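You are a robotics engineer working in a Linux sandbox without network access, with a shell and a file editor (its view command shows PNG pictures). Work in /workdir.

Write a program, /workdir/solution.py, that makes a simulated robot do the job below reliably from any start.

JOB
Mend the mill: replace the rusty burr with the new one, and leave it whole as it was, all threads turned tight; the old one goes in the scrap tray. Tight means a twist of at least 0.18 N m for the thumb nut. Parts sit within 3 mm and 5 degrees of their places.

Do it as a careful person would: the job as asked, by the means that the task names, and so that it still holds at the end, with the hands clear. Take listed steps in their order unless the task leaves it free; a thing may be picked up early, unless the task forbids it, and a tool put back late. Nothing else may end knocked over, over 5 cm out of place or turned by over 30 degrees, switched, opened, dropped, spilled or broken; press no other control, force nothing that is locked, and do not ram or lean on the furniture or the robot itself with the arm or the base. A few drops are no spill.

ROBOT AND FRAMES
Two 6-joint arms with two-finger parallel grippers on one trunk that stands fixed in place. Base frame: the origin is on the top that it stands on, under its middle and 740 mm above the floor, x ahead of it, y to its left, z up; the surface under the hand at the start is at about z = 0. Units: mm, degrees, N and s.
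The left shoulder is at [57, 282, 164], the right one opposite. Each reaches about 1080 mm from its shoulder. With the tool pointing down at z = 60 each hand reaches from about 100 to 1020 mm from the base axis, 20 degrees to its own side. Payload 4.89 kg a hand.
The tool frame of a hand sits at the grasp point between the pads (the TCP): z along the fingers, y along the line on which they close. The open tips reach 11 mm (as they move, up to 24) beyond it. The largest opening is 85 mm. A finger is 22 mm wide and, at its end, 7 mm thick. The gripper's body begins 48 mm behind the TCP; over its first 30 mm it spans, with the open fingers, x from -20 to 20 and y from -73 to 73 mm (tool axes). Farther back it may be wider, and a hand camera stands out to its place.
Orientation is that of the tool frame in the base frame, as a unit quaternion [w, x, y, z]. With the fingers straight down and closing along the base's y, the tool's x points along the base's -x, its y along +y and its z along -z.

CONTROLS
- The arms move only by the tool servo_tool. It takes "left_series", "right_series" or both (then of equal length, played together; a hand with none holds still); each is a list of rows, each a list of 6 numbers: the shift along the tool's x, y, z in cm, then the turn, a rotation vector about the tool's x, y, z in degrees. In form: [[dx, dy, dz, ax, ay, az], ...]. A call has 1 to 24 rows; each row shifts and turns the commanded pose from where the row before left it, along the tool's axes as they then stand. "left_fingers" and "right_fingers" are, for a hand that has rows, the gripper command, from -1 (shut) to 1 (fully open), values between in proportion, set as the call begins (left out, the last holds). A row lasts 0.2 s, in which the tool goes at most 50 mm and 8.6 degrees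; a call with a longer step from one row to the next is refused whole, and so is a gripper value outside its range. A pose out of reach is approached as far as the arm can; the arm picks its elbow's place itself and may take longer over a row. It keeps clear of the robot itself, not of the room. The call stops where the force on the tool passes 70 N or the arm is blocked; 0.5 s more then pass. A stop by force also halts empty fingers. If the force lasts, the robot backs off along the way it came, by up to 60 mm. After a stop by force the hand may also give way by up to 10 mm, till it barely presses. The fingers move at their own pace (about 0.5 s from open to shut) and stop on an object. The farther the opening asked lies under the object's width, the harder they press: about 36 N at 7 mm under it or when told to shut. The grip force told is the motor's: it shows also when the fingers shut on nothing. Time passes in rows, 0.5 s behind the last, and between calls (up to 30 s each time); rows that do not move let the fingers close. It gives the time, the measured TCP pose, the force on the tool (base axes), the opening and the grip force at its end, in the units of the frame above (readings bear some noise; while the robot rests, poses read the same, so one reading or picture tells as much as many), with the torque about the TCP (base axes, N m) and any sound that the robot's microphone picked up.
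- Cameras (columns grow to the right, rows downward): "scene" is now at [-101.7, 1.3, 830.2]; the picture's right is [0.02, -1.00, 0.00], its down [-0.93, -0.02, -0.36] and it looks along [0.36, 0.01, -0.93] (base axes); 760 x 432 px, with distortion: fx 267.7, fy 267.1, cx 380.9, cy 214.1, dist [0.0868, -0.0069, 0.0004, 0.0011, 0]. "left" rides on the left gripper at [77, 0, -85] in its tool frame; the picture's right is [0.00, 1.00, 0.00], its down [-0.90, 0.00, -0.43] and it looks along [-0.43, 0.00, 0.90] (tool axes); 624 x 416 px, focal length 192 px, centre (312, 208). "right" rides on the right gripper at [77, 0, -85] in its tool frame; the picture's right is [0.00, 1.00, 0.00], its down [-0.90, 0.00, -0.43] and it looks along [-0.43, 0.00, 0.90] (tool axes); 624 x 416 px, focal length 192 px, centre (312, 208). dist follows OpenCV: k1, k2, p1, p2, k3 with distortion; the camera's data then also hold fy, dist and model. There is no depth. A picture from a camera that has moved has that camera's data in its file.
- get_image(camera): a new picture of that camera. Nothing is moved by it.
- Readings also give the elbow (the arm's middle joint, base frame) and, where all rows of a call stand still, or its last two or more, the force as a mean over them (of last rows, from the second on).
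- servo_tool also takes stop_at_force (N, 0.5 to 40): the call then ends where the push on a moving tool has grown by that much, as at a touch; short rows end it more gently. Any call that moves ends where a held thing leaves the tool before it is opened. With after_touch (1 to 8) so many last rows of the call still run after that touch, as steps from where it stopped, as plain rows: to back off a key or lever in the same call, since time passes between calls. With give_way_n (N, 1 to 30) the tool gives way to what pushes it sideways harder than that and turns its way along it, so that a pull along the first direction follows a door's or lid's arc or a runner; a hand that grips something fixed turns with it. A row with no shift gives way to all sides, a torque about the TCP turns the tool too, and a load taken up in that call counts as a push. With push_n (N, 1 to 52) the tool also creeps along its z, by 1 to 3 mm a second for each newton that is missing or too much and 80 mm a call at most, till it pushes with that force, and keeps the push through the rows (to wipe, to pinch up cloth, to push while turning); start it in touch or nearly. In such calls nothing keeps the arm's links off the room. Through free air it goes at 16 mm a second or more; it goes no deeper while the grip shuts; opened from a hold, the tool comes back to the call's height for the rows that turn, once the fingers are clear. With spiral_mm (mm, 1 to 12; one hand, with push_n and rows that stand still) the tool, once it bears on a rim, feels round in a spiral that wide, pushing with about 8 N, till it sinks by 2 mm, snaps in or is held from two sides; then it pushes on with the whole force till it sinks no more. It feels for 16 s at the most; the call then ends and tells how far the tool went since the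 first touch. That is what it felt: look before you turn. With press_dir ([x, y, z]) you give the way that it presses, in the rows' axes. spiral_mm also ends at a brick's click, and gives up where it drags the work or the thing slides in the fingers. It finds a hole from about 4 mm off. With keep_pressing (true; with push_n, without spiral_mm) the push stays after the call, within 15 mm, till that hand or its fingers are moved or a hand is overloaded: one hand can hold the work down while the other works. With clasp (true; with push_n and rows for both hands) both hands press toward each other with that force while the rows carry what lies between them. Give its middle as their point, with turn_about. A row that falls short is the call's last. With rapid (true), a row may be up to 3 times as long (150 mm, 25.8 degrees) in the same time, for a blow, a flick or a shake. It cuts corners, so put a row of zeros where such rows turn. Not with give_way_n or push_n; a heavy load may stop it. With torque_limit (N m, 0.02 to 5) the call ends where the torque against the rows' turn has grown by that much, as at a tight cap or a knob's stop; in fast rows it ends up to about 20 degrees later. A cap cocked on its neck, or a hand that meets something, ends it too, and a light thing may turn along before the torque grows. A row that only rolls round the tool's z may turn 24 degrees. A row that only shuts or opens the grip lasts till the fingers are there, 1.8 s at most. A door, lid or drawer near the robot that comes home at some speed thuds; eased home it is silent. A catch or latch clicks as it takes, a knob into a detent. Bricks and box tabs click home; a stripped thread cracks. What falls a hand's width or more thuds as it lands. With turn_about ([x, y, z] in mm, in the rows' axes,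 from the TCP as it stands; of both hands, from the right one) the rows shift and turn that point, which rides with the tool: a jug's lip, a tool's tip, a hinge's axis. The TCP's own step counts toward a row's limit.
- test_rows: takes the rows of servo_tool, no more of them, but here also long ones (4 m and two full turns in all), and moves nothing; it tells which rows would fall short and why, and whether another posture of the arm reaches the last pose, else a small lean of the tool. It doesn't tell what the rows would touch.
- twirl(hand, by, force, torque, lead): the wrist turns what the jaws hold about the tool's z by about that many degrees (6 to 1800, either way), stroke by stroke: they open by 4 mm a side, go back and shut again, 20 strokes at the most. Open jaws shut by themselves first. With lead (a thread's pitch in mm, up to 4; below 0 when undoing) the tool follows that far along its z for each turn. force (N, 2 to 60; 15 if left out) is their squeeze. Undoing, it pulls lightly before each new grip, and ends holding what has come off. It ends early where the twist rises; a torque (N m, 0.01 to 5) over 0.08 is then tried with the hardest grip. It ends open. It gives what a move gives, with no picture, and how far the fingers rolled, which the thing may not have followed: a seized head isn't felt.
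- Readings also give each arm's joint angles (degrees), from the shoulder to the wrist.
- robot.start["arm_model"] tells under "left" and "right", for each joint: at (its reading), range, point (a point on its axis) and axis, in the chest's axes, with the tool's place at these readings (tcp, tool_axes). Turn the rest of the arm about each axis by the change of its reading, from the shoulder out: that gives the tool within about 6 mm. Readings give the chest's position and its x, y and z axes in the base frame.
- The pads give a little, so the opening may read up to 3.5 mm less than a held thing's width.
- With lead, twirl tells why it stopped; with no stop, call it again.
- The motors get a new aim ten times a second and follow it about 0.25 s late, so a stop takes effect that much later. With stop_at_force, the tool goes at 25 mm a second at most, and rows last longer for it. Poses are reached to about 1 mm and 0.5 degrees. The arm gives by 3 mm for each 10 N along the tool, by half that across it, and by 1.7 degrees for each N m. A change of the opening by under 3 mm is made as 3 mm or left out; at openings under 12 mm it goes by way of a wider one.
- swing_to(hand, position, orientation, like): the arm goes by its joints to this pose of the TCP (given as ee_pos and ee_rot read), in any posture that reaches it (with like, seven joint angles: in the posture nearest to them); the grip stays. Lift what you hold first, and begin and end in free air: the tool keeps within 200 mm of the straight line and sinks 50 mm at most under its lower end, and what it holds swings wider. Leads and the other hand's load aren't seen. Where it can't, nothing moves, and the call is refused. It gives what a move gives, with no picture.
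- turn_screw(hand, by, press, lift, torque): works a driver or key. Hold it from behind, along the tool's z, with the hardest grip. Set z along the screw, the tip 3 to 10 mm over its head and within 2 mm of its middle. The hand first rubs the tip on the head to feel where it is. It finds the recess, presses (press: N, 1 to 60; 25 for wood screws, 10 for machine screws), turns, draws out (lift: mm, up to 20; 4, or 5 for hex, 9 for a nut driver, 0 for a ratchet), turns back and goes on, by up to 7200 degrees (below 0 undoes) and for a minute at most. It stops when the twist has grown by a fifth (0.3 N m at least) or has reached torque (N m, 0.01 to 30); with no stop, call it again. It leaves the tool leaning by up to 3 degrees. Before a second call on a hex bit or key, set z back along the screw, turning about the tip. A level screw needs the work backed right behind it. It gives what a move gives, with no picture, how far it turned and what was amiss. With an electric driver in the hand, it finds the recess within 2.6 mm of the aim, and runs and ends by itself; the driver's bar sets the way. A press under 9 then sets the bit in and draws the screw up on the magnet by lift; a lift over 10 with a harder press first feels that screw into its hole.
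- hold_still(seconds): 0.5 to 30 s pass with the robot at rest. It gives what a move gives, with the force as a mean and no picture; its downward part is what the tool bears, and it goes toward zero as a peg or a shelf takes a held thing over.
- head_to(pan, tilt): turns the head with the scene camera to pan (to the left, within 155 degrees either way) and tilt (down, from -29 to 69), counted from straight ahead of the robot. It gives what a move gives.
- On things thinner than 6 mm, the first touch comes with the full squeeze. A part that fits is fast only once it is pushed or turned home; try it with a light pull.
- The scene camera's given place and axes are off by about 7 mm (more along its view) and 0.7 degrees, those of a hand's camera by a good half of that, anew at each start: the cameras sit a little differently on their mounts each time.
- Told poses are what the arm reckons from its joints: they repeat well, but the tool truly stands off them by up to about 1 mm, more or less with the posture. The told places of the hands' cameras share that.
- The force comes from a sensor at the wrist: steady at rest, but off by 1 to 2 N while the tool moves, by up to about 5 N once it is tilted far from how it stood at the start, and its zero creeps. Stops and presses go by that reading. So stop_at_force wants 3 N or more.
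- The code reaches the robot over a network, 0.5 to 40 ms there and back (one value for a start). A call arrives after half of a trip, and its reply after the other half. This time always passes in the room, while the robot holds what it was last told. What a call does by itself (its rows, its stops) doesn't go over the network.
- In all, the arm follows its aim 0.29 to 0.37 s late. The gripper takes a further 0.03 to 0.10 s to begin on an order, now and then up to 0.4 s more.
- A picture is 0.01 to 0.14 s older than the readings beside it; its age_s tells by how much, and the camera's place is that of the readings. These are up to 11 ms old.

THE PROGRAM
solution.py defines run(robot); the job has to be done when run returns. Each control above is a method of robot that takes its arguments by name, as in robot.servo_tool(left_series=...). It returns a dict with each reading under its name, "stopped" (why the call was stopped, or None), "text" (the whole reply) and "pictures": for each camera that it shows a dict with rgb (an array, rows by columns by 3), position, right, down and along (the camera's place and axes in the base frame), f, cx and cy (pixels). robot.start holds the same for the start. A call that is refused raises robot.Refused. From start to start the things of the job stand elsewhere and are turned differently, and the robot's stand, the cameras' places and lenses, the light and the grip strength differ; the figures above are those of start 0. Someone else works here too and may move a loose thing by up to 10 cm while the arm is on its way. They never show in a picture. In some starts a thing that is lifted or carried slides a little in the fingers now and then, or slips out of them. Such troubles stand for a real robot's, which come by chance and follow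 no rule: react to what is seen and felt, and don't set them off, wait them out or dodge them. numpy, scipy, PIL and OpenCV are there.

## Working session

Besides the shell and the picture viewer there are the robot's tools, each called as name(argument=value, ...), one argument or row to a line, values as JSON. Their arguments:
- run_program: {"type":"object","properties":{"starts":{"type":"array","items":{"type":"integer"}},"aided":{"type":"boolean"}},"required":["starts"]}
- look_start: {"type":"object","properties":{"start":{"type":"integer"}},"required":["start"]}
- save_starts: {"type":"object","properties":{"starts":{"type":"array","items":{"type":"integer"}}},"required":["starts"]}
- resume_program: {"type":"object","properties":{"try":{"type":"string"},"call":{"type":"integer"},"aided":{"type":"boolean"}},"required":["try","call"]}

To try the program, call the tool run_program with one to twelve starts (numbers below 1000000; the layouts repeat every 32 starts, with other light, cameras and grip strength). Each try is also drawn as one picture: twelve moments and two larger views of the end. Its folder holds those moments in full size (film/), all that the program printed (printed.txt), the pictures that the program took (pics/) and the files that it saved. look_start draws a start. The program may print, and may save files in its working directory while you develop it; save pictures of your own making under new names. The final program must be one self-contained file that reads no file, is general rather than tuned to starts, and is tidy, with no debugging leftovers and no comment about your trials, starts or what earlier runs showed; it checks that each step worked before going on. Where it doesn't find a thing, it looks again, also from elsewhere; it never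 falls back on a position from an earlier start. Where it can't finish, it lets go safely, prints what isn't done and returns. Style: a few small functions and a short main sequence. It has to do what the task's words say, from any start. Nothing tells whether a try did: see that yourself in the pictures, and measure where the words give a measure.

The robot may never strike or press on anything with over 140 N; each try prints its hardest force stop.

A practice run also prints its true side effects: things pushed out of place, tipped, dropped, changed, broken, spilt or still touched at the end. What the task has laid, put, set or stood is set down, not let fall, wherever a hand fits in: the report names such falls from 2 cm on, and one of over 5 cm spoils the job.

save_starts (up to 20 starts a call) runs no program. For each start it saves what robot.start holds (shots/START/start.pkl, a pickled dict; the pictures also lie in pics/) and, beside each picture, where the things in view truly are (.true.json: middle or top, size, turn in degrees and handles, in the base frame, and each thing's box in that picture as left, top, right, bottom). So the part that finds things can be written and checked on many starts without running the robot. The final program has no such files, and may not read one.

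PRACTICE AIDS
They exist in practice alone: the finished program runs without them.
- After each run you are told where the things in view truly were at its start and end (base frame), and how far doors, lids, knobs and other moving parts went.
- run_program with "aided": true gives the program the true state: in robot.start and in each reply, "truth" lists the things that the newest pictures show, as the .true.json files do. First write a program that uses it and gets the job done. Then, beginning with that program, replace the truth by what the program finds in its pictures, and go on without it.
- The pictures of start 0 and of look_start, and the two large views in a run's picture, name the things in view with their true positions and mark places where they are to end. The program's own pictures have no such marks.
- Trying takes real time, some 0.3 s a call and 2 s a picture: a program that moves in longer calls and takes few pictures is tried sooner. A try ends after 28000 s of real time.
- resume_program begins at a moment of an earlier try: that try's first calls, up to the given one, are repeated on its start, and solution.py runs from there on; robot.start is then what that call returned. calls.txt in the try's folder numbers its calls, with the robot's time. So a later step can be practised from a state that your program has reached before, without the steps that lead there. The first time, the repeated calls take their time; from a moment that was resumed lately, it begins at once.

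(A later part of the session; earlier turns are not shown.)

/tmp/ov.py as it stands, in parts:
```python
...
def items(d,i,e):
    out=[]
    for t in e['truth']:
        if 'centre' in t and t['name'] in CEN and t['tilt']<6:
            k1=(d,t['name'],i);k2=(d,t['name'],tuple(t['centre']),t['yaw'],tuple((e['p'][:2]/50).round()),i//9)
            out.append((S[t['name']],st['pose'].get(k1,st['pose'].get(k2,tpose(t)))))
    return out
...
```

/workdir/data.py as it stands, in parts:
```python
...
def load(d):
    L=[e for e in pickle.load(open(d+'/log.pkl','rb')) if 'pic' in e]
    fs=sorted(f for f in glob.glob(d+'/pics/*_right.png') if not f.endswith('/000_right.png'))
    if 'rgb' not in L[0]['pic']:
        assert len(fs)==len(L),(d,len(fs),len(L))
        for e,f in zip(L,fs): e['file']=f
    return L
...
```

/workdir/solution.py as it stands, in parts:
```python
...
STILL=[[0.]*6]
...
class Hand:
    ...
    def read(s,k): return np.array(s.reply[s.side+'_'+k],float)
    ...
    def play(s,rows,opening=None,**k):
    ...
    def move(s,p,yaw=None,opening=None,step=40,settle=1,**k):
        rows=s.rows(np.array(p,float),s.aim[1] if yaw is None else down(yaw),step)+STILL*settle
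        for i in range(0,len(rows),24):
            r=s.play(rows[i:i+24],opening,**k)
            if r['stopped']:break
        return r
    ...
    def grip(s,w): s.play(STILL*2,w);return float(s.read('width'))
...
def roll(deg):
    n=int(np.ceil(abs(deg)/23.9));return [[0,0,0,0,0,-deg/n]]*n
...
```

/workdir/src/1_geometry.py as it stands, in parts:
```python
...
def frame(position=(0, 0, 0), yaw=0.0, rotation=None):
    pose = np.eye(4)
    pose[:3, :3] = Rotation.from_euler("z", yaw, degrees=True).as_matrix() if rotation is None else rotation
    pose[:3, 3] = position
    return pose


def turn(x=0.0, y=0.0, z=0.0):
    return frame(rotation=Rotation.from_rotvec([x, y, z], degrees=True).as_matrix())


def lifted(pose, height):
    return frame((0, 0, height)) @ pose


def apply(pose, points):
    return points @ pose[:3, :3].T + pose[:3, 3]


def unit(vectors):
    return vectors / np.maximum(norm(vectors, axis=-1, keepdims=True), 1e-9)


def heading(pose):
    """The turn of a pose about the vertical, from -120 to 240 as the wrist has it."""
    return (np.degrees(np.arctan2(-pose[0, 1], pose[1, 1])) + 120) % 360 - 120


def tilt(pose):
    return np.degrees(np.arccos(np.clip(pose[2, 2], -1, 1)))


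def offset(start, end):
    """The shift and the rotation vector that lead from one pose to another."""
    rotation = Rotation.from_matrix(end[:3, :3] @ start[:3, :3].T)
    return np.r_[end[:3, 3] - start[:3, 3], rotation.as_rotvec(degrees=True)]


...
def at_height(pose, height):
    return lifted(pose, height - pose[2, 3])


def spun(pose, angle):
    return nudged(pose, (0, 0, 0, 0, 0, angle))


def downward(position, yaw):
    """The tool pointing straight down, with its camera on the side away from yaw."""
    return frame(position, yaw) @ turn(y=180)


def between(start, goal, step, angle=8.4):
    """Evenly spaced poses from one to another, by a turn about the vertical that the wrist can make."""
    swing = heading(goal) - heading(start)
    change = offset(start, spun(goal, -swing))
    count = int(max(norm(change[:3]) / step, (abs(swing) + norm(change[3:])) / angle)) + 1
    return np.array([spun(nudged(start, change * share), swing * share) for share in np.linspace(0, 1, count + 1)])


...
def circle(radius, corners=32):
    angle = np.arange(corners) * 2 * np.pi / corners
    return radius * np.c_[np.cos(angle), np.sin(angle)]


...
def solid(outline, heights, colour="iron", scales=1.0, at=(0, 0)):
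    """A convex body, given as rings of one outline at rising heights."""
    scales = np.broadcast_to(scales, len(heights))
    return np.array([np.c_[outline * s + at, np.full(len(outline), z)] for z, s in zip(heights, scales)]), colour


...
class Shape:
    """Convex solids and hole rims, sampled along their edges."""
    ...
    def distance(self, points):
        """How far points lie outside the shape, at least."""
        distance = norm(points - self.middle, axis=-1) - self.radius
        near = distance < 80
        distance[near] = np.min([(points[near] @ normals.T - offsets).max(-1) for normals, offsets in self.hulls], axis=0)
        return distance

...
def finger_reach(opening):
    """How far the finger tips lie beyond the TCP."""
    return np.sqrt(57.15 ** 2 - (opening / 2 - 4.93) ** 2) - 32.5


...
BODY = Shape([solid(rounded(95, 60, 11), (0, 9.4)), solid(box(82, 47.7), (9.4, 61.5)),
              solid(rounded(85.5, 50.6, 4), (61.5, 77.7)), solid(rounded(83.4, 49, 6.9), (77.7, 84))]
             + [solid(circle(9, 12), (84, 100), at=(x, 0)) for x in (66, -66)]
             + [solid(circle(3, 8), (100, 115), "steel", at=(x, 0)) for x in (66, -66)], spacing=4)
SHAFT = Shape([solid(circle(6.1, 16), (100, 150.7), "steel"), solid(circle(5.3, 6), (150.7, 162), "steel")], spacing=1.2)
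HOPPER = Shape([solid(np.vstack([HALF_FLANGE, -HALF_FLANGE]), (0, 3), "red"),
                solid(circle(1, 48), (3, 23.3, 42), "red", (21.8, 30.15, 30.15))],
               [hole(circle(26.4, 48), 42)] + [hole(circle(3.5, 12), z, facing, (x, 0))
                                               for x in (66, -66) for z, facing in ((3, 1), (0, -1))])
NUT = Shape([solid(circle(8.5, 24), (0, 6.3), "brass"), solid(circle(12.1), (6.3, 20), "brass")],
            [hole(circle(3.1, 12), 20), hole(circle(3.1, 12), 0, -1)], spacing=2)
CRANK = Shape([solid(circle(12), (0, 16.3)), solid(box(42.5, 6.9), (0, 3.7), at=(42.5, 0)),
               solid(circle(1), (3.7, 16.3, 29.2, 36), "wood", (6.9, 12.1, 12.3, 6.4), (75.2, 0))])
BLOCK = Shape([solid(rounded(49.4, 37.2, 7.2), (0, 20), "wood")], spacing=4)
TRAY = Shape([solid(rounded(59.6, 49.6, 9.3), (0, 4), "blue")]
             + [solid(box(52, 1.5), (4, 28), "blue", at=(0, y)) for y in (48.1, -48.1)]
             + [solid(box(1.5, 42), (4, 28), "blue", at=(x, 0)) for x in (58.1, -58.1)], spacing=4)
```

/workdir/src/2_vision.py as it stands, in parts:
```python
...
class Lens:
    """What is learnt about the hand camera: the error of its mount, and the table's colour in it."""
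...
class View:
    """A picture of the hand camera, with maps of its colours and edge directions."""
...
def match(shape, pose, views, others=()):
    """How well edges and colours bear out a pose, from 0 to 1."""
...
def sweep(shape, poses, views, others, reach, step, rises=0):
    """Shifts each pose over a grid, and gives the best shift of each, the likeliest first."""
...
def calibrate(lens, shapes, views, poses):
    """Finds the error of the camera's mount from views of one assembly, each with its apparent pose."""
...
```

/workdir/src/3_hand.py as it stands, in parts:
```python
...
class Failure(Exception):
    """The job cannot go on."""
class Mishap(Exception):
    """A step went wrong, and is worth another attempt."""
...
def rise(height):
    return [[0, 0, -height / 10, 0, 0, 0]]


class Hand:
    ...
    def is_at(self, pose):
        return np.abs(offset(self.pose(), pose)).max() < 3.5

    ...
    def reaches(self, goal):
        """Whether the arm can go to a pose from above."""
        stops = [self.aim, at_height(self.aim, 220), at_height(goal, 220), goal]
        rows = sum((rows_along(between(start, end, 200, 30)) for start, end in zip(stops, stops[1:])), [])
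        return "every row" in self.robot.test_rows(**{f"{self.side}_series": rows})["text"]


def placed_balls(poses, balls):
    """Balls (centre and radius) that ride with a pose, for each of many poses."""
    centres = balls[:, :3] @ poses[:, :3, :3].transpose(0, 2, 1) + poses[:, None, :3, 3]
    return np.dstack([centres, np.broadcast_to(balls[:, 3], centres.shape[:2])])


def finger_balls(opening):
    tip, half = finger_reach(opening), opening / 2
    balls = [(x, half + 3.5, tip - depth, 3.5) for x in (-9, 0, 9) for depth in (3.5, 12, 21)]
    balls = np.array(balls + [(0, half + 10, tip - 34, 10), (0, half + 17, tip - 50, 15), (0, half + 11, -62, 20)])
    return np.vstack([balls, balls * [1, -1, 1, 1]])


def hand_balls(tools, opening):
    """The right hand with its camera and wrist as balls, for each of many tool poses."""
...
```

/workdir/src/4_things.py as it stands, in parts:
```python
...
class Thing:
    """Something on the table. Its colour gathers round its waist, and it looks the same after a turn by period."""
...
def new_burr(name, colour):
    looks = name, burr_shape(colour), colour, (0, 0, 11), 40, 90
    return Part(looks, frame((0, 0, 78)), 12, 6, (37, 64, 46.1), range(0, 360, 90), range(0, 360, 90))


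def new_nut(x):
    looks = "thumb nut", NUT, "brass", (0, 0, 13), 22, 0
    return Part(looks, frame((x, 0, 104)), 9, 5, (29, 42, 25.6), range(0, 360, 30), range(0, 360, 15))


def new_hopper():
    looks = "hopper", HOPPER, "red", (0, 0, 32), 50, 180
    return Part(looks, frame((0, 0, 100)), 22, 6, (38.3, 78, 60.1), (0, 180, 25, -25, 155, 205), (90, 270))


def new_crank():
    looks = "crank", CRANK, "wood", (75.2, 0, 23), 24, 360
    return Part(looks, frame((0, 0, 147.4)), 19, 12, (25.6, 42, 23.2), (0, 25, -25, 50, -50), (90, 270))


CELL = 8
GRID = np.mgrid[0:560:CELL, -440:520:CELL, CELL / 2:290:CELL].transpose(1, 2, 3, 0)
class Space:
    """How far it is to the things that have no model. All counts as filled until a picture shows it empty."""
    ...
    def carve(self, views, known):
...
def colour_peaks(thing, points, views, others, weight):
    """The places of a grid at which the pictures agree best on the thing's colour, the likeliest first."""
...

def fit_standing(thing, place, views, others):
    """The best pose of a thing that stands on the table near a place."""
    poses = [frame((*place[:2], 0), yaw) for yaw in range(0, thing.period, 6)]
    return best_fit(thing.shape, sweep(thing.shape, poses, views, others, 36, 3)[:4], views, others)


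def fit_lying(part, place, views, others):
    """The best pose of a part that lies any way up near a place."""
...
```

View /tmp/a.png

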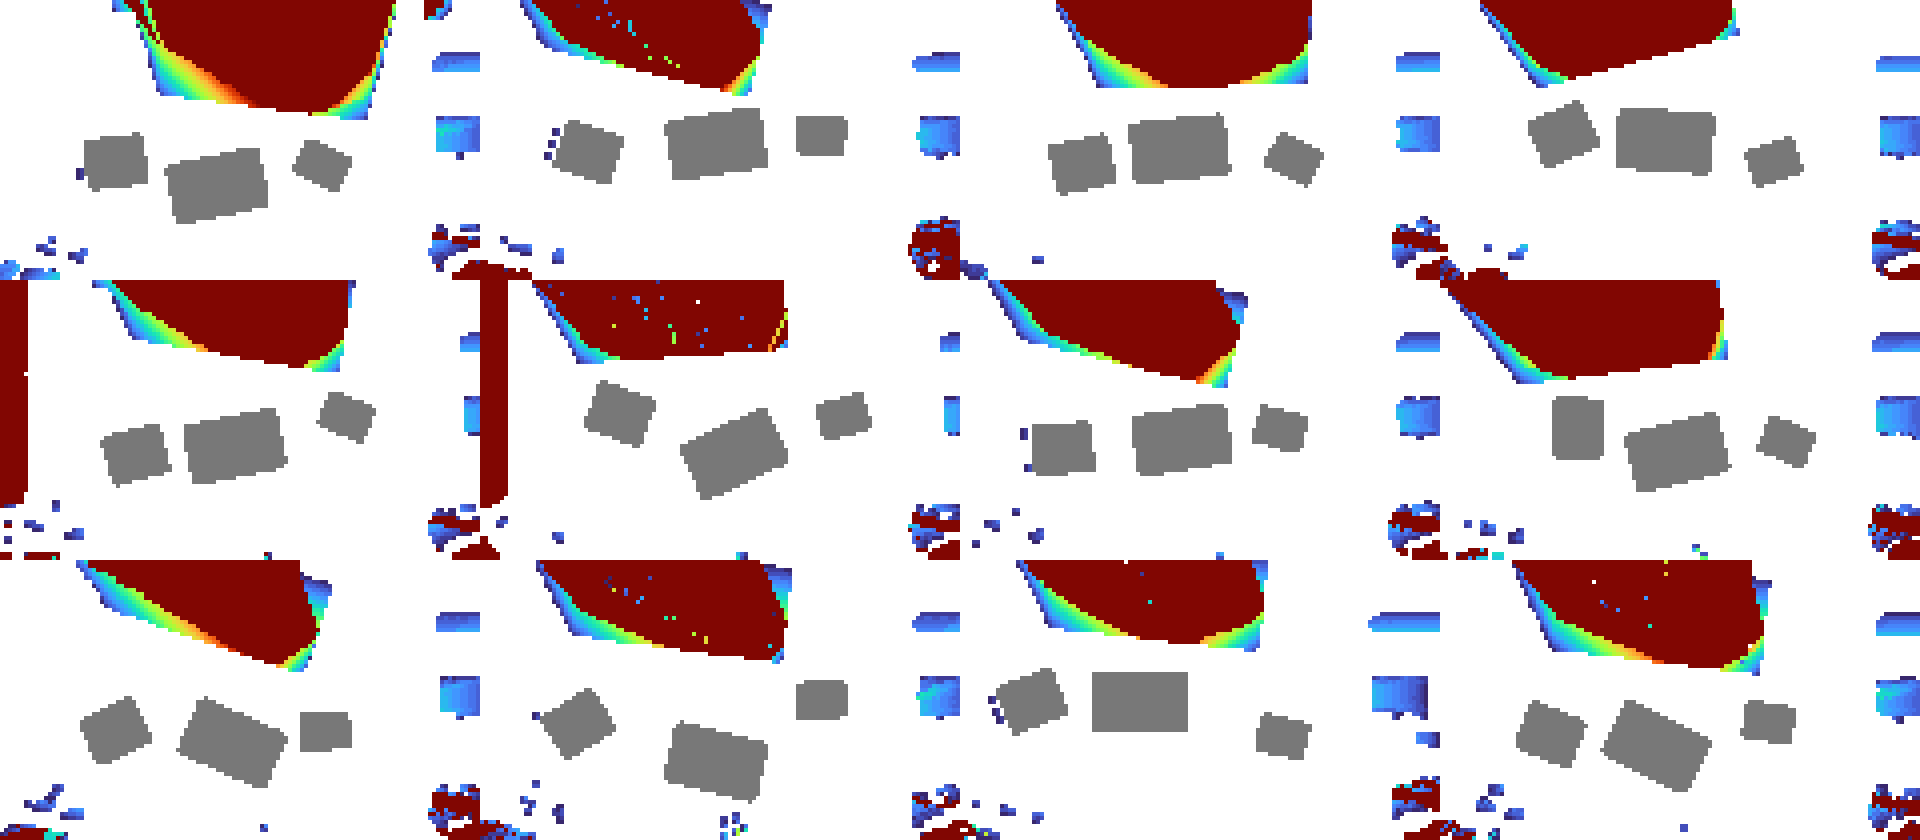

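```bash
cd /workdir; python3 - <<'E'
s=open('src/1_geometry.py').read()
s+='POST = Shape([solid(circle(42, 12), (0, 500))], spacing=20)\n'
open('src/1_geometry.py','w').write(s)
s=open('src/4_things.py').read()
s=s.replace('''def fit_standing(thing, place, views, others):
    """The best pose of a thing that stands on the table near a place."""
    poses = [frame((*place[:2], 0), yaw) for yaw in range(0, thing.period, 6)]
''','''def fit_standing(thing, place, views, others):
    """The best pose of a thing that stands upright with its foot near a place."""
    poses = [frame(place, yaw) for yaw in range(0, thing.period, 6)]
''')
open('src/4_things.py','w').write(s)
E
cat > src/5_bench.py <<'E'


# ---------------------------------------------------------------- seeing and moving about

SURE = 0.3
STATIONS = [downward((240, 60, 340), 0), downward((330, -170, 300), 0), downward((220, 200, 300), 180),
            downward((240, -100, 340), 120), downward((200, 160, 340), 60)]


class Bench:
    """The right hand, and all that is known of the things on the table."""

    def __init__(self, robot):
        self.robot, self.hand = robot, Hand(robot, "right")
        self.lens, self.space = None, Space()
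        self.mill = Thing("mill", BODY, "iron", (0, 0, 60), 90, 180)
        self.shaft = Thing("shaft", SHAFT, "steel", (0, 0, 156), 10, 60)
        self.tray = Thing("scrap tray", TRAY, "blue", (0, 0, 12), 80, 180)
        self.block = Thing("block", BLOCK, "wood", (0, 0, 20), 60, 180)
        self.crank, self.hopper, self.nuts = new_crank(), new_hopper(), [new_nut(66), new_nut(-66)]
        self.rusty, self.new = new_burr("rusty burr", "rust"), new_burr("new burr", "steel")
        self.things = [self.mill, self.shaft, self.tray, self.block, self.crank, self.hopper, *self.nuts, self.rusty, self.new]

    def others(self, *skipped):
        known = [thing for thing in self.things if thing.pose is not None and thing not in skipped]
        return [(POST, np.eye(4))] + [(thing.shape, thing.pose) for thing in known]

    def look(self):
        picture = self.robot.get_image(camera="right")["pictures"]["right"]
        self.lens = self.lens or Lens(picture)
        if self.hand.load:
            self.hand.load.pose = self.hand.pose() @ self.hand.load.held
        return View(picture, self.lens, self.hand.pose(), float(self.hand.read("width")))

    def crowding(self, balls, margin, *skipped):
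        """For each set of balls, by how much they come nearer than the margin to the table and the things on it."""
        centres, radii = balls[..., :3], balls[..., 3]
        gaps = np.min([shape.distance(apply(inv(pose), centres)) for shape, pose in self.others(*skipped)], axis=0)
        cramped = np.maximum(margin + radii - gaps, 0) + 0.3 * np.maximum(margin + radii - self.space.distance(centres), 0)
        return cramped.sum(-1) + 20 * np.maximum(0.5 + radii - centres[..., 2], 0).sum(-1)

    def moving_balls(self, tools, opening):
        """The hand and its load as balls."""
        balls, part = hand_balls(tools, opening), self.hand.load
        if part:
            points = apply(part.held, part.shape.sparse)
            balls = np.hstack([balls, placed_balls(tools, np.c_[points, np.full(len(points), -0.6)])])
        return balls

    def clear_level(self, tools, lowest):
        """The lowest height at which the hand and its load pass freely through these poses."""
        levels, costs = lowest + np.arange(0, max(300 - lowest, 1), 10), []
        for level in levels:
            balls = self.moving_balls(np.array([at_height(tool, level) for tool in tools]), self.hand.read("width"))
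            low = np.maximum(14 + balls[..., 3] - balls[..., 2], 0).sum()
            costs.append(self.crowding(balls, 14, self.hand.load).sum() + low)
            if costs[-1] < 1:
                break
        return levels[np.argmin(costs + 0.2 * levels[:len(costs)])]

    def travel(self, goal, opening=None):
        """Goes up, across and down to a pose, and tells whether the hand got there."""
        start = self.hand.aim
        level = self.clear_level(between(start, goal, 12), max(start[2, 3], goal[2, 3]))
        for height in (level, max(level, 240)):
            for stop in (at_height(self.hand.aim, height), at_height(goal, height)):
                if np.abs(offset(self.hand.aim, stop)).max() > 0.1:
                    self.hand.move(stop, opening if self.hand.aim[2, 3] > height - 1 else None)
            if self.hand.is_at(at_height(goal, height)):
                if height > goal[2, 3] + 0.1:
                    self.hand.move(goal, opening, 25)
                return self.hand.is_at(goal)
        return False

    def look_around(self, place, height):
        """Pictures of a place from three sides."""
        centre = np.clip(place[:2], (125, -330), (410, 420))
        centre = ARM_BASE + unit(centre - ARM_BASE) * max(norm(centre - ARM_BASE), 300)
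        views = []
        for yaw in (-50, 65, 180) if heading(self.hand.aim) < 65 else (180, 65, -50):
            station = downward((*centre, 0), yaw)
            self.travel(at_height(station, self.clear_level([station], height)))
            views.append(self.look())
        return views

    def note(self, thing, pose):
        """Takes a new pose of a thing. What is mounted on the mill goes with it."""
        if thing is self.mill:
            for rider in self.things:
                if rider.mounted:
                    rider.pose = pose @ inv(thing.pose) @ rider.pose
        thing.pose = pose

    def track(self, thing, views, reach=7):
        """Measures a thing near where it is expected, and tells whether it is there."""
        others = self.others(thing)
        turned = [spun(thing.pose, angle) for angle in ((-6, -3, 0, 3, 6) if thing.period else (0,))]
        starts = [thing.pose] + sweep(thing.shape, turned, views, others, reach, 1)[:2]
        score, pose = best_fit(thing.shape, starts, views, others)
        if score > SURE:
            self.note(thing, pose)
        return score > SURE

    def find_stack(self, stack, views):
        """Finds things that stand squarely on each other at known heights, by the colour of the first."""
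        (first, height), others = stack[0], self.others()
        layer = GRID[:, :, int(height + first.waist[2]) // CELL]
        for extra in [None, *STATIONS[2:]]:
            if extra is not None:
                self.hand.move(at_height(self.hand.aim, 340))
                self.hand.move(extra)
                views = [*views[:2], self.look()]
            best = 0, []
            for place in colour_peaks(first, layer, views, others, 1.0)[:4]:
                pose = fit_standing(first, (*place[:2], height), views, others)[1]
                placed = [(thing.shape, at_height(pose, z)) for thing, z in stack]
                fits = [best_fit(shape, [start], views, others + placed[:i] + placed[i + 1:])
                        for i, (shape, start) in enumerate(placed)]
                best = max(best, (np.mean([score for score, _ in fits]), fits), key=lambda item: item[0])
            if best[0] > 0.24:
                for (thing, _), (_, pose) in zip(stack, best[1]):
                    thing.pose = pose
                return
        raise Failure(f"the {stack[-1][0].name} was not found")

    def find_moved(self, thing):
        """Looks for the mill or the tray round the place where it stood."""
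        last = thing.pose
        others = self.others(thing, *(rider for rider in self.things if rider.mounted))
        for height in (240, 300):
            views = self.look_around(last[:3, 3], height)
            places = last[:3, 3] + np.mgrid[-72:73:72, -72:73:72, 0:1].reshape(3, -1).T
            score, pose = max((fit_standing(thing, place, views, others) for place in places), key=lambda item: item[0])
            if score > SURE:
                return self.note(thing, nearest_alike(pose, last, thing.period))
        raise Failure(f"the {thing.name} was not found")

    def find_loose(self, part):
        """Looks for a part that fell or was moved, first round the place where it was last known."""
        last, others, tried = part.pose, self.others(part), []
        part.pose, part.mounted = None, False
        self.travel(at_height(self.hand.aim, max(self.hand.aim[2, 3], 200)))
        self.hand.grip(85)
        points = GRID[:, :, :24]
        weight = (self.space.distance(points) > -16) / (1 + (norm(points[..., :2] - last[:2, 3], axis=-1) / 200) ** 2)
        for shape, pose in others:
            weight *= shape.distance(apply(inv(pose), points)) > 2
        for station in [last, *STATIONS[:3]]:
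            views = self.look_around(station[:3, 3], 220)
            for place in colour_peaks(part, points, views, others, weight)[:3]:
                if any(norm(place - other) < 12 for other in tried):
                    continue
                tried.append(place)
                close = self.look_around(place, place[2] + 80)
                near = weight * (norm(points - place, axis=-1) < 40)
                place = [*colour_peaks(part, points, close, others, near), place][0]
                score, pose = fit_lying(part, place, close, others)
                if score > SURE:
                    part.pose = nearest_alike(pose, last, part.period)
                    return
        raise Failure(f"the {part.name} was not found")


def nearest_alike(pose, wanted, period):
    """Of the poses in which a thing looks the same, the one that is turned least from the wanted."""
    alike = [pose @ turn(z=angle) for angle in range(0, 360, period or 5)]
    return max(alike, key=lambda other: (other[:3, :3] * wanted[:3, :3]).sum())
E
cat > src/6_handling.py <<'E'


# ---------------------------------------------------------------- picking up and setting down

def leaning(tools):
    return np.degrees(np.arccos(np.clip(-tools[..., 2, 2], -1, 1)))


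def wrist_can(tools):
    """Which tool poses lean little enough and keep the wrist's last joint off its ends."""
    outward = tools[:, :2, 3] - ARM_BASE
    plane = np.degrees(np.arctan2(outward[:, 1], outward[:, 0]) - np.arcsin(134 / np.maximum(norm(outward, axis=1), 135)))
    return (leaning(tools) < 58) & (np.abs(plane - [heading(tool) for tool in tools]) < 160)


def fitting_grasps(part):
    """Tool poses, in the part's frame, with which it can be fitted to the mill."""
    return np.array([downward((0, 0, part.grip_height), 180 + yaw) for yaw in part.yaws])


def righting_grasps(part):
    """Slanted grasps at a part's waist, each with the way up in which the part can then be set down."""
    level = np.degrees(np.arctan2(part.pose[2, 1], part.pose[2, 0])) if part.period == 0 else 0
    tip, found = finger_reach(part.width), []
    for yaw in part.flips:
        for slant in (0, 20, -20, 35, -35, 45, -45, 55, -55, 125, -125, 135, -135, 145, -145):
            axes = turn(z=level + yaw) @ turn(y=180 + slant)
            rest = np.eye(4) if abs(slant) < 90 else turn(y=-90 * np.sign(slant)) @ turn(z=-level - yaw)
            for bite in (12, 8, 5, 2.5):
                for shift in (0, 4, -4):
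                    grasp = frame(part.waist) @ axes @ frame((shift, 0, bite - tip))
                    found.append((grasp, rest, 0.2 * abs(slant) - 2 * bite + abs(shift) + 30 * (abs(slant) > 90)))
    return [np.array(column) for column in zip(*found)]


def grasp_crowding(bench, part, tools):
    """How much the hand is hemmed in on its way to each grasp and while the fingers close."""
    ways = [(tools @ frame((0, 0, -25)), part.opening), (tools, part.opening), (tools, part.width)]
    fingers = placed_balls(inv(part.pose) @ tools, finger_balls(part.opening))
    fouling = np.maximum(1 + fingers[..., 3] - part.shape.distance(fingers[..., :3]), 0).sum(-1)
    return 10 * fouling + 10 * sum(bench.crowding(hand_balls(*way), 2, part) for way in ways)


def on_table(part, rests):
    """Poses in which the part, turned so, touches the table."""
    poses = rests.copy()
    poses[:, 2, 3] -= (rests[:, 2, :3] @ part.shape.points.T + rests[:, 2, 3:]).min(1)
    return poses


def plan_grasp(bench, part):
    """The best grasp in the part's frame, and the way up to set it down in if it can't be fitted with that."""
    grasps = fitting_grasps(part)
    if part.mounted:
        return min(grasps, key=lambda grasp: abs(heading(part.pose @ grasp) - heading(bench.mill.pose) - 180)), None
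    tools = part.pose @ grasps
    costs = grasp_crowding(bench, part, tools) + [0.03 * abs(heading(tool) - 70) for tool in tools]
    if part.period > 90:
        costs += [0.3 * abs((yaw + 90) % 180 - 90) for yaw in part.yaws]
    choices = [(cost, grasp, None) for cost, grasp, can in zip(costs, grasps, wrist_can(tools)) if can]
    if min([cost for cost, _, _ in choices], default=np.inf) > 40 or not bench.hand.reaches(tools[costs.argmin()]):
        grasps, rests, costs = righting_grasps(part)
        can = wrist_can(part.pose @ grasps)
        grasps, rests, costs = grasps[can], rests[can], costs[can]
        down = hand_balls(on_table(part, rests) @ grasps, part.width)
        costs += 90 + grasp_crowding(bench, part, part.pose @ grasps) + 200 * np.maximum(0.5 + down[..., 3] - down[..., 2], 0).sum(-1)
        choices += zip(costs + 0.3 * np.maximum(leaning(part.pose @ grasps) - 45, 0), grasps, rests)
    refused = []
    for cost, grasp, rest in sorted(choices, key=lambda choice: choice[0]):
        if cost < 900 and not any(np.allclose(grasp[:3, :3], other) for other in refused):
            if bench.hand.reaches(part.pose @ grasp):
                return grasp, rest
            refused.append(grasp[:3, :3])
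    raise Failure(f"the {part.name} lies where the hand cannot grip it")


def approach(bench, part):
    """Brings the open hand over the part, until a look from there shows it where it was expected."""
    for _ in range(6):
        grasp, rest = plan_grasp(bench, part)
        expected = part.pose
        if not bench.travel(expected @ grasp @ frame((0, 0, -60 if part.mounted else -45)), part.opening):
            raise Mishap(f"the hand did not get to the {part.name}")
        if bench.hand.read("width") < part.opening - 3:
            bench.hand.grip(part.opening)
        view = bench.look()
        if part.mounted and not bench.track(bench.mill, [view]):
            bench.find_moved(bench.mill)
        elif not bench.track(part, [view]):
            bench.find_loose(part)
        elif np.abs(offset(expected, part.pose)).max() < 3:
            return grasp, rest
    raise Mishap(f"the {part.name} did not stay in place")


def take(bench, part, grasp):
    hand, goal = bench.hand, part.pose @ grasp
    hand.move(goal @ frame((0, 0, -38)))
    hand.move(goal, step=5, stop_at_force=8)
    if norm(offset(hand.pose(), goal)[:3]) > 4:
        raise Mishap(f"the fingers met something on their way to the {part.name}")
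    if abs(hand.grip(0) - part.width) > 3.5:
        raise Mishap(f"the fingers missed the {part.name}")
    before = inv(hand.pose()) @ part.pose
    centred = frame((0, -apply(before, part.waist * [0, 0, 1] if not grasp[0, 3] else part.waist)[1], 0)) @ before
    part.pose = hand.pose() @ centred
    if tilt(part.pose) < 5:
        bench.track(part, [bench.look()], 2)
    part.held = inv(hand.pose()) @ part.pose


def lift_off(bench, part):
    """Lifts the gripped part straight up, clear of what it sat on."""
    hand, threaded = bench.hand, norm(part.pose[:2, 3] - bench.mill.pose[:2, 3]) < 20
    hand.load, part.mounted = part, False
    if hand.move(lifted(hand.aim, max(170 - part.pose[2, 3], 15) if threaded else 15), step=5, stop_at_force=20):
        raise Mishap(f"the {part.name} is caught")


def release(bench, part):
    hand = bench.hand
    part.pose, hand.load = hand.pose() @ part.held, None
    hand.grip(part.opening)
    hand.move(hand.aim @ frame((0, 0, -45)), step=15)


def back_off(bench):
    """Puts down what is held, lets go, and draws the hand away."""
    hand, part = bench.hand, bench.hand.load
    if part:
        hand.load = None
        hand.move(lifted(hand.aim, -(hand.pose() @ part.held)[2, 3]), step=5, stop_at_force=5)
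        release(bench, part)
    elif hand.aim[2, 3] < 200:
        if hand.read("width") > 5:
            hand.grip(min(hand.read("width") + 8, 85))
        hand.move(hand.aim @ frame((0, 0, -45)), step=15)


def plan_spot(bench, part, rest):
    """A pose on the table, near by and with room round it, in which to set the held part down."""
    hand, here = bench.hand, bench.hand.aim[:2, 3]
    places = np.mgrid[105:410:15, -270:440:15, 10:11].reshape(3, -1).T
    places = places[np.minimum(norm(places[:, :2] - ARM_BASE, axis=1), norm(places[:, :2] - ARM_BASE * [1, -1], axis=1)) > 285]
    places = places[bench.crowding(np.c_[places, np.full(len(places), 6)][:, None], 20, part) == 0]
    tool = on_table(part, rest[None])[0] @ inv(part.held)
    tool = frame((*-(tool @ part.held)[:2, 3], 0)) @ tool
    yaws = range(-60, 181, 30)
    tools = np.array([frame((x, y, 0), yaw - heading(tool)) @ tool for x, y, _ in places for yaw in yaws])
    costs = np.array([0.2 * norm(tool[:2, 3] - here) + 0.05 * abs(heading(tool) - heading(hand.aim)) for tool in tools])
    costs += np.concatenate([bench.crowding(bench.moving_balls(some, part.opening), 28, part)
                             for some in np.array_split(tools, 8)])
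    for index in np.argsort(costs)[:60]:
        if hand.reaches(tools[index]):
            return tools[index] @ part.held
    raise Failure(f"there is no room for the {part.name}")


def set_down(bench, part, target):
    """Sets the held part down gently at a pose, and checks that it stays there."""
    hand, goal = bench.hand, target @ inv(part.held)
    if not bench.travel(lifted(goal, 18)):
        raise Mishap(f"the hand did not get to the place for the {part.name}")
    if not hand.move(lifted(goal, -5), step=4, stop_at_force=5):
        raise Mishap(f"the {part.name} did not touch down")
    release(bench, part)
    part.pose = at_height(part.pose, target[2, 3])
    if not bench.track(part, [bench.look()]):
        raise Mishap(f"the {part.name} did not stay where it was put")


def park(bench, part):
    set_down(bench, part, plan_spot(bench, part, np.eye(4)))


def fetch(bench, part):
    """Picks the part up so that it can be fitted, setting it upright first if it has to."""
    for _ in range(5):
        grasp, rest = approach(bench, part)
        take(bench, part, grasp)
        if part in bench.nuts and min(norm((bench.mill.pose @ nut.seat - part.pose)[:3, 3]) for nut in bench.nuts) < 12:
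            unscrew(bench, part)
        lift_off(bench, part)
        if rest is None:
            return
        set_down(bench, part, plan_spot(bench, part, rest))
    raise Mishap(f"the {part.name} is not upright")


def bring(bench, part, finish):
    """Fetches a part and finishes with it, and begins again after a mishap."""
    for _ in range(6):
        try:
            fetch(bench, part)
            return finish(bench, part)
        except Mishap as mishap:
            print(f"Trying again: {mishap}.")
            back_off(bench)
            if not part.mounted:
                bench.find_loose(part)
    raise Failure(f"the {part.name} could not be handled")
E
cat > src/7_job.py <<'E'


# ---------------------------------------------------------------- the job

STROKE = -80, 205
TIGHT = 0.27


def make_room(robot, hand):
    """Takes both hands away from the far side of the table, and raises the idle one."""
    idle = Hand(robot, "left")
    x, y, z = hand.aim[:3, 3]
    hand.move(downward((min(x, 290), y, max(z, 300)), 0))
    hand.move(STATIONS[1])
    x, y, z = idle.aim[:3, 3]
    idle.move(downward((min(x, 300), y, max(z, 400)), 0))
    idle.move(downward((230, 235, 620), 0))


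def survey(bench):
    """Finds all things, and the error of the camera's mount."""
    hand, mill, views = bench.hand, bench.mill, []
    make_room(bench.robot, hand)
    for station in STATIONS[:2]:
        hand.move(station)
        views.append(bench.look())
    bench.find_stack([(bench.hopper, 100), (mill, 0)], views)
    rough = nearest_alike(bench.hopper.pose, frame(yaw=-90), 180)
    close, apparent = [], []
    for yaw, height in ((20, 240), (120, 215), (200, 240), (heading(rough) + 180, 215)):
        hand.move(downward((*rough[:2, 3], height), yaw))
        close.append(bench.look())
        starts = sweep(HOPPER, [spun(rough, angle) for angle in range(-12, 13, 3)], close[-1:], [], 20, 1.5)
        apparent.append(at_height(best_fit(HOPPER, starts[:2], close[-1:])[1], 0))
    mill.pose = calibrate(bench.lens, [(BODY, np.eye(4)), (HOPPER, bench.hopper.seat), (CRANK, frame((0, 0, 147.4)) @ turn(y=3))]
                          + [(NUT, nut.seat) for nut in bench.nuts], close, apparent)
    mill.pose = nearest_alike(mill.pose, frame(yaw=-90), 180)
    for part in (bench.hopper, bench.rusty, *bench.nuts):
        part.pose, part.mounted = mill.pose @ part.seat, True
    turned = [mill.pose @ bench.crank.seat @ turn(z=angle) @ turn(y=3) for angle in range(0, 360, 3)]
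    score, pose = best_fit(CRANK, sweep(CRANK, turned, close, bench.others(), 2, 1)[:2], close, bench.others())
    if score < SURE or not bench.track(bench.hopper, close):
        raise Failure("the mill does not look as expected")
    bench.crank.seat = bench.crank.seat @ turn(z=heading(pose) - heading(mill.pose))
    for thing, seat in ((bench.crank, bench.crank.seat), (bench.shaft, at_height(bench.crank.seat, 0))):
        thing.pose, thing.mounted = mill.pose @ seat, True
    bench.find_stack([(bench.block, 0), (bench.new, 20)], views + close)
    bench.find_stack([(bench.tray, 0)], views + close)
    bench.space.carve(views + close, bench.others())


def unscrew(bench, nut):
    """Turns the gripped nut off its stud, until a light pull lifts it."""
    hand, (low, high) = bench.hand, STROKE
    centre, height = nut.pose[:2, 3], nut.pose[2, 3]
    for _ in range(14):
        hand.grip(36)
        hand.play(roll(low - heading(hand.aim)) + rise(min(height, 110) + nut.grip_height - hand.aim[2, 3]))
        if abs(hand.grip(0) - nut.width) > 3.5:
            raise Mishap("the fingers missed the thumb nut")
        before, height = hand.read("mean force")[2], height + (high - low) / 360
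        hand.play(roll(high - low))
        if height > 110.1:
            hand.play(rise(4) + STILL * 3)
            if hand.read("mean force")[2] - before > -4:
                nut.pose = frame((*centre, 110 + 4))
                nut.held = inv(hand.pose()) @ frame((*hand.pose()[:2, 3], 110 + 4), heading(hand.aim) + 180)
                return
    raise Failure("a thumb nut does not come off")


def screw_on(bench, nut):
    """Turns the nut down its stud until the twist rises, and then tight."""
    hand, (low, high) = bench.hand, STROKE
    hand.load, height = None, 110
    for _ in range(11):
        hand.grip(36)
        hand.play(roll(high - heading(hand.aim)) + rise(max(height, 104) + nut.grip_height - hand.aim[2, 3]))
        if abs(hand.grip(0) - nut.width) > 3.5:
            raise Mishap("the thumb nut is not on its stud")
        height -= (high - low) / 360
        if hand.play(roll(low - high), torque_limit=0.1):
            break
    hand.grip(36)
    hand.play(roll(150 - heading(hand.aim)) + rise(104 + nut.grip_height - hand.aim[2, 3]) + STILL)
    slack = hand.read("moment")[2]
    hand.grip(0)
    for _ in range(50):
        hand.play(roll(-4) + STILL)
        if hand.read("moment")[2] - slack > TIGHT:
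            return
    raise Mishap("the thumb nut does not get tight")


def measure_hold(bench, part, view):
    """The pose of the part in the hand, where it may have slid down or turned since it was gripped."""
    expected, others = view.tool @ part.held, bench.others(part)
    turns = (0, -4, 4, -8, 8) if part.period > 90 else (0,)
    starts = [lifted(spun(expected, angle), -slide) for slide in (0, 2, 4, 7, 10) for angle in turns]
    starts.sort(key=lambda start: -match(part.shape, start, [view], others))
    score, pose = best_fit(part.shape, starts[:4], [view], others, HELD)
    return inv(view.tool) @ pose if score > 0.25 else part.held


def seat_pose(bench, part):
    """Where the part has to go. The crank's socket has to match the flats of the shaft."""
    seat = bench.mill.pose @ part.seat
    if part is bench.crank:
        return nearest_alike(at_height(bench.shaft.pose, seat[2, 3]), seat, 60)
    return nearest_alike(seat, downward((0, 0, 0), heading(bench.mill.pose) + 180) @ part.held, part.period)


def hover(bench, part, height):
    """Holds the part over its seat, and gives the tool pose that seats it, going by a new picture."""
    hand = bench.hand
    for _ in range(4):
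        expected = seat_pose(bench, part) @ inv(part.held)
        if norm(offset(hand.aim, expected)[:2]) > 8:
            bench.travel(lifted(expected, height))
        elif hand.move(lifted(expected, height), step=5, stop_at_force=part.force):
            return expected
        view = bench.look()
        if not bench.track(bench.mill, [view], 4):
            bench.find_moved(bench.mill)
            continue
        part.held = measure_hold(bench, part, view)
        goal = seat_pose(bench, part) @ inv(part.held)
        if np.abs(offset(hand.pose(), goal)[[0, 1, 5]]).max() < 2.5:
            return goal
        hand.move(at_height(goal, hand.aim[2, 3]))
    raise Mishap(f"the {part.name} cannot be lined up")


def insert(bench, part):
    """Lowers the held part onto its seat, feeling for it where it catches."""
    hand, extra = bench.hand, 6 if part in bench.nuts else 0
    if norm(part.seat[:2, 3]) < 20 and part.seat[2, 3] + part.entry < 166:
        hand.move(at_height(hover(bench, part, 172 - part.seat[2, 3]), hand.aim[2, 3]))
    for _ in range(3):
        goal = lifted(hover(bench, part, part.entry + extra + 4), extra)
        hand.move(at_height(goal, hand.aim[2, 3]))
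        hand.move(at_height(hand.aim, goal[2, 3] - 6), step=4, stop_at_force=part.force)
        if hand.pose()[2, 3] - goal[2, 3] > 2:
            hand.play(STILL * 2, push_n=part.force + 2, spiral_mm=3)
        if hand.pose()[2, 3] - goal[2, 3] < 2:
            return
        hand.move(at_height(hand.aim, goal[2, 3] + part.entry + 4), step=10)
    park(bench, part)
    raise Mishap(f"the {part.name} did not go home")


def check_seated(bench, part):
    """Checks by sight that the part sits at its place on the mill."""
    part.pose, part.mounted = nearest_alike(bench.mill.pose @ part.seat, part.pose, part.period), True
    views = [bench.look()]
    seen = bench.track(bench.mill, views, 4) and bench.track(part, views, 4)
    error = offset(nearest_alike(bench.mill.pose @ part.seat, part.pose, part.period), part.pose)
    if not seen or norm(error[:2]) > 2.5 or abs(error[5]) > 3.5:
        part.mounted = False
        raise Mishap(f"the {part.name} does not sit right")


def fit_part(bench, part):
    hand = bench.hand
    insert(bench, part)
    if part in bench.nuts:
        screw_on(bench, part)
    if part is bench.crank:
        swing = offset(hand.pose() @ part.held, bench.mill.pose @ part.seat)[5]
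        hand.move(spun(hand.aim, swing))
    release(bench, part)
    check_seated(bench, part)


def measure_shaft(bench):
    """Finds the top of the shaft and how its flats are turned."""
    shaft, views = bench.shaft, []
    for yaw in (150, 30):
        bench.travel(downward((*bench.mill.pose[:2, 3], 200), yaw), 85)
        views.append(bench.look())
    others = bench.others(shaft)
    starts = sweep(SHAFT, [spun(bench.mill.pose, angle) for angle in range(0, 60, 6)], views, others, 3, 0.5)
    shaft.pose = best_fit(SHAFT, starts[:4], views, others)[1]


def discard(bench, burr):
    """Sets the burr down in the middle of the scrap tray."""
    tray = bench.tray
    for _ in range(3):
        target = nearest_alike(lifted(tray.pose, 4), downward((0, 0, 0), 150) @ burr.held, 90)
        bench.travel(lifted(target @ inv(burr.held), 80))
        expected = tray.pose
        if not bench.track(tray, [bench.look()]):
            bench.find_moved(tray)
        elif norm(offset(expected, tray.pose)[:2]) < 6:
            return set_down(bench, burr, target)
    raise Mishap("the scrap tray did not stay in place")


def run(robot):
    bench = Bench(robot)
    steps = [("finding the things", survey),
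             ("taking off the crank", bring, bench.crank, park),
             *[("taking off a thumb nut", bring, nut, park) for nut in bench.nuts],
             ("taking off the hopper", bring, bench.hopper, park),
             ("putting the rusty burr in the scrap tray", bring, bench.rusty, discard),
             ("fitting the new burr", bring, bench.new, fit_part),
             ("fitting the hopper", bring, bench.hopper, fit_part),
             *[("tightening a thumb nut", bring, nut, fit_part) for nut in bench.nuts],
             ("looking at the shaft", measure_shaft),
             ("fitting the crank", bring, bench.crank, fit_part)]
    try:
        while steps:
            _, action, *arguments = steps[0]
            action(bench, *arguments)
            steps.pop(0)
        print("The mill is mended.")
    except (Failure, Mishap, robot.Refused) as trouble:
        print(f"Stopped: {trouble}. Not done: {', '.join(step[0] for step in steps)}.")
        back_off(bench)
    bench.hand.move(at_height(bench.hand.aim, 300))
E
cat > src/9_dev.py <<'E'


# ---- development logging
import pickle, time, traceback, sys
LOG = []
def _caller():
    f = sys._getframe(2); names = []
    while f and len(names) < 3:
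        if not f.f_code.co_name.startswith(('_', '<')): names.append(f.f_code.co_name)
        f = f.f_back
    return '<'.join(names)
class Spy:
    def __init__(s, robot): s.r = robot; s.start = robot.start; s.Refused = robot.Refused; s.t = 0; s.n = 0
    def get_image(s, **k):
        r = s.r.get_image(**k); s.n += 1
        LOG.append(dict(tag='pic', n=s.n, who=_caller(), t=s.t, pic={a: b for a, b in r['pictures']['right'].items() if a != 'rgb'}, truth=r.get('truth'),
                        p=BENCH[0].hand.pose()[:3, 3], R=BENCH[0].hand.pose()[:3, :3], w=float(BENCH[0].hand.read('width')),
                        things=[(t.name, None if t.pose is None else t.pose.copy()) for t in BENCH[0].things], corr=BENCH[0].lens and BENCH[0].lens.correction))
        return r
    def test_rows(s, **k):
        r = s.r.test_rows(**k); s.n += 1
        if 'every row' not in r['text']: LOG.append(dict(tag='test', n=s.n, t=s.t, text=r['text']))
        return r
    def servo_tool(s, **k):
        r = s.r.servo_tool(**k); s.n += 1; s.t = r['t']
        ex = [l for l in r['text'].split('\n') if not l.startswith(('t:', 'left_', 'right_', 'chest', 'head pan', 'right joints', 'left joints'))]
        P = frame(r['right_ee_pos'], rotation=Rotation.from_quat(np.roll(r['right_ee_rot'], -1)).as_matrix())
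        LOG.append(dict(tag='move', n=s.n, who=_caller(), t=r['t'], p=P[:3, 3], yaw=heading(P), lean=float(leaning(P)), F=r['right_force'], M=r['right_moment'], w=r['right_width'], ex=ex,
                        opt={a: b for a, b in k.items() if 'series' not in a}))
        return r
BENCH = []
_init, _best_fit, _run, _print = Bench.__init__, best_fit, run, print
def _bench_init(s, robot): _init(s, robot); BENCH[:] = [s]
Bench.__init__ = _bench_init
def best_fit(shape, poses, views, others=(), errors=FLAT):
    out = _best_fit(shape, poses, views, others, errors)
    name = [t.name for t in BENCH[0].things if t.shape is shape][0]
    LOG.append(dict(tag='fit', who=_caller(), name=name, score=out[0], pose=out[1], start=poses[0], t=BENCH[0].robot.t, n=BENCH[0].robot.n))
    return out
def print(*a):
    _print('[%.0f s, call %d]' % (BENCH[0].robot.t, BENCH[0].robot.n), *a); LOG.append(dict(tag='say', t=BENCH[0].robot.t, n=BENCH[0].robot.n, text=' '.join(map(str, a))))
def run(robot):
    try: _run(Spy(robot))
    except Exception: _print(traceback.format_exc()[-900:])
    finally: pickle.dump(LOG, open('log.pkl', 'wb'))
E
cat > build.sh <<'E'
#!/bin/bash
cd /workdir
if [ "$1" = final ]; then cat src/[1-8]_*.py > solution.py; else cat src/[1-8]_*.py src/9_dev.py $1 > solution.py; fi
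python3 -c "import ast;ast.parse(open('solution.py').read())" && wc -l solution.py
E
chmod +x build.sh; ./build.sh
cat > show.py <<'E'
import pickle,sys,numpy as np
exec(open('/workdir/src/1_geometry.py').read())
np.set_printoptions(suppress=True,precision=1,linewidth=200)
L=pickle.load(open(sys.argv[1]+'/log.pkl','rb'));a,b=float(sys.argv[2]),float(sys.argv[3]);kinds=sys.argv[4] if len(sys.argv)>4 else 'move fit say test pic'
k=0
for e in L:
    k+=e['tag']=='pic'
    if not a<=e['t']<=b or e['tag'] not in kinds:continue
    if e['tag']=='move':print(e['n'],'%.1f'%e['t'],e['who'].replace('move<','').replace('play<','')[:26],e['p'],'y%.0f l%.0f'%(e['yaw'],e['lean']),'F',np.array(e['F']),'M%.2f w%.1f'%(e['M'][2],e['w']),*[x.replace('(right hand)','')[:110].split('; the commanded')[0] for x in e['ex']])
    elif e['tag']=='fit':print(e['n'],'   fit',e['who'].replace('best_fit<','')[:24],e['name'],'%.2f'%e['score'],e['pose'][:3,3],'y%.1f t%.0f'%(heading(e['pose']),tilt(e['pose'])),'d',offset(e['start'],e['pose'])[[0,1,2,5]])
    elif e['tag']=='pic':print(e['n'],'  pic',k)
    else:print(e['n'],e['tag'],e['text'][:170])
E
```

```text
1226 solution.py
```

```bash
cd /workdir; python3 - <<'E'
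s=open('src/6_handling.py').read()
s=s.replace('''    before = inv(hand.pose()) @ part.pose
    centred = frame((0, -apply(before, part.waist * [0, 0, 1] if not grasp[0, 3] else part.waist)[1], 0)) @ before
    part.pose = hand.pose() @ centred
''','''    closing = hand.pose()[:3, 1]
    part.pose = frame(closing * (closing @ (hand.pose() - goal)[:3, 3])) @ part.pose
''')
open('src/6_handling.py','w').write(s)
E
./build.sh
```

```text
1225 solution.py
```

run_program(
  starts=[0,3],
  aided=true,
)

```text
start 0: the program ran to its end; ended at 848 s after 455 calls; force stops 0; side effects: none; picture: runs/020_start0/film.png
truly, at the start (base frame, mm): mill body middle [190.0, 32.0, 58.0], turned -86.0 degrees; new burr middle [260.0, -162.0, 31.0], turned -71.0 degrees; cone shaft middle [190.0, 31.0, 113.0], turned -86.0 degrees; red hopper middle [190.0, 32.0, 121.0], turned -86.0 degrees; mill crank middle [192.0, -7.0, 164.0], turned -86.0 degrees; thumb nut middle [185.0, 97.0, 114.0], turned -86.0 degrees; thumb nut middle [194.0, -34.0, 114.0], turned -86.0 degrees; rusty burr middle [190.0, 32.0, 89.0], turned -86.0 degrees; scrap tray top [214.0, 309.0, 4.0], turned -82.0 degrees; leaflet middle [431.0, 154.0, 133.0], turned -89.0 degrees; scrap tray middle [214.0, 309.0, 14.0], turned -82.0 degrees
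truly, at the end (base frame, mm): mill body middle [189.0, 31.0, 58.0], turned -86.0 degrees; new burr middle [190.0, 31.0, 89.0], turned -86.0 degrees; cone shaft middle [189.0, 31.0, 113.0], turned -82.0 degrees; red hopper middle [189.0, 31.0, 121.0], turned -86.0 degrees; mill crank middle [195.0, -8.0, 163.0], turned -82.0 degrees; thumb nut middle [185.0, 97.0, 114.0], turned -59.0 degrees; thumb nut middle [194.0, -35.0, 114.0], turned 23.0 degrees; rusty burr middle [215.0, 310.0, 15.0], turned 8.0 degrees; scrap tray top [214.0, 310.0, 4.0], turned -82.0 degrees; leaflet middle [431.0, 154.0, 133.0], turned -89.0 degrees; maple block middle [260.0, -162.0, 10.0], turned -71.0 degrees; scrap tray middle [214.0, 310.0, 14.0], turned -82.0 degrees
[767 s, call 414] Trying again: the crank does not sit right.
[846 s, call 454] The mill is mended.

start 3: the program ran to its end; ended at 613 s after 300 calls; force stops 0; side effects: none; picture: runs/020_start3/film.png
truly, at the start (base frame, mm): mill body middle [210.0, 70.0, 58.0], turned -139.0 degrees; new burr middle [255.0, -170.0, 31.0], turned -67.0 degrees; cone shaft middle [210.0, 70.0, 113.0], turned -139.0 degrees; red hopper middle [210.0, 70.0, 121.0], turned -139.0 degrees; mill crank middle [180.0, 45.0, 164.0], turned -139.0 degrees; thumb nut middle [260.0, 113.0, 114.0], turned -139.0 degrees; thumb nut middle [160.0, 27.0, 114.0], turned -139.0 degrees; rusty burr middle [210.0, 70.0, 89.0], turned -139.0 degrees; scrap tray top [265.0, 308.0, 4.0], turned -72.0 degrees; scrap tray middle [265.0, 308.0, 14.0], turned -72.0 degrees; leaflet middle [524.0, 202.0, 133.0], turned -74.0 degrees
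truly, at the end (base frame, mm): mill body middle [210.0, 70.0, 58.0], turned -139.0 degrees; new burr middle [210.0, 70.0, 89.0], turned -140.0 degrees; cone shaft middle [210.0, 70.0, 113.0], turned -137.0 degrees; red hopper middle [391.0, -41.0, 21.0], turned 92.0 degrees; mill crank middle [271.0, -38.0, 18.0], turned -141.0 degrees; thumb nut middle [345.0, 166.0, 10.0], turned -107.0 degrees; thumb nut middle [119.0, -74.0, 10.0], turned -47.0 degrees; rusty burr middle [266.0, 309.0, 15.0], turned 108.0 degrees; scrap tray top [266.0, 308.0, 4.0], turned -72.0 degrees; scrap tray middle [266.0, 308.0, 14.0], turned -72.0 degrees; leaflet middle [524.0, 202.0, 133.0], turned -74.0 degrees
[604 s, call 297] Stopped: the hopper was not found. Not done: fitting the hopper, tightening a thumb nut, tightening a thumb nut, looking at the shaft, fitting the crank.
```

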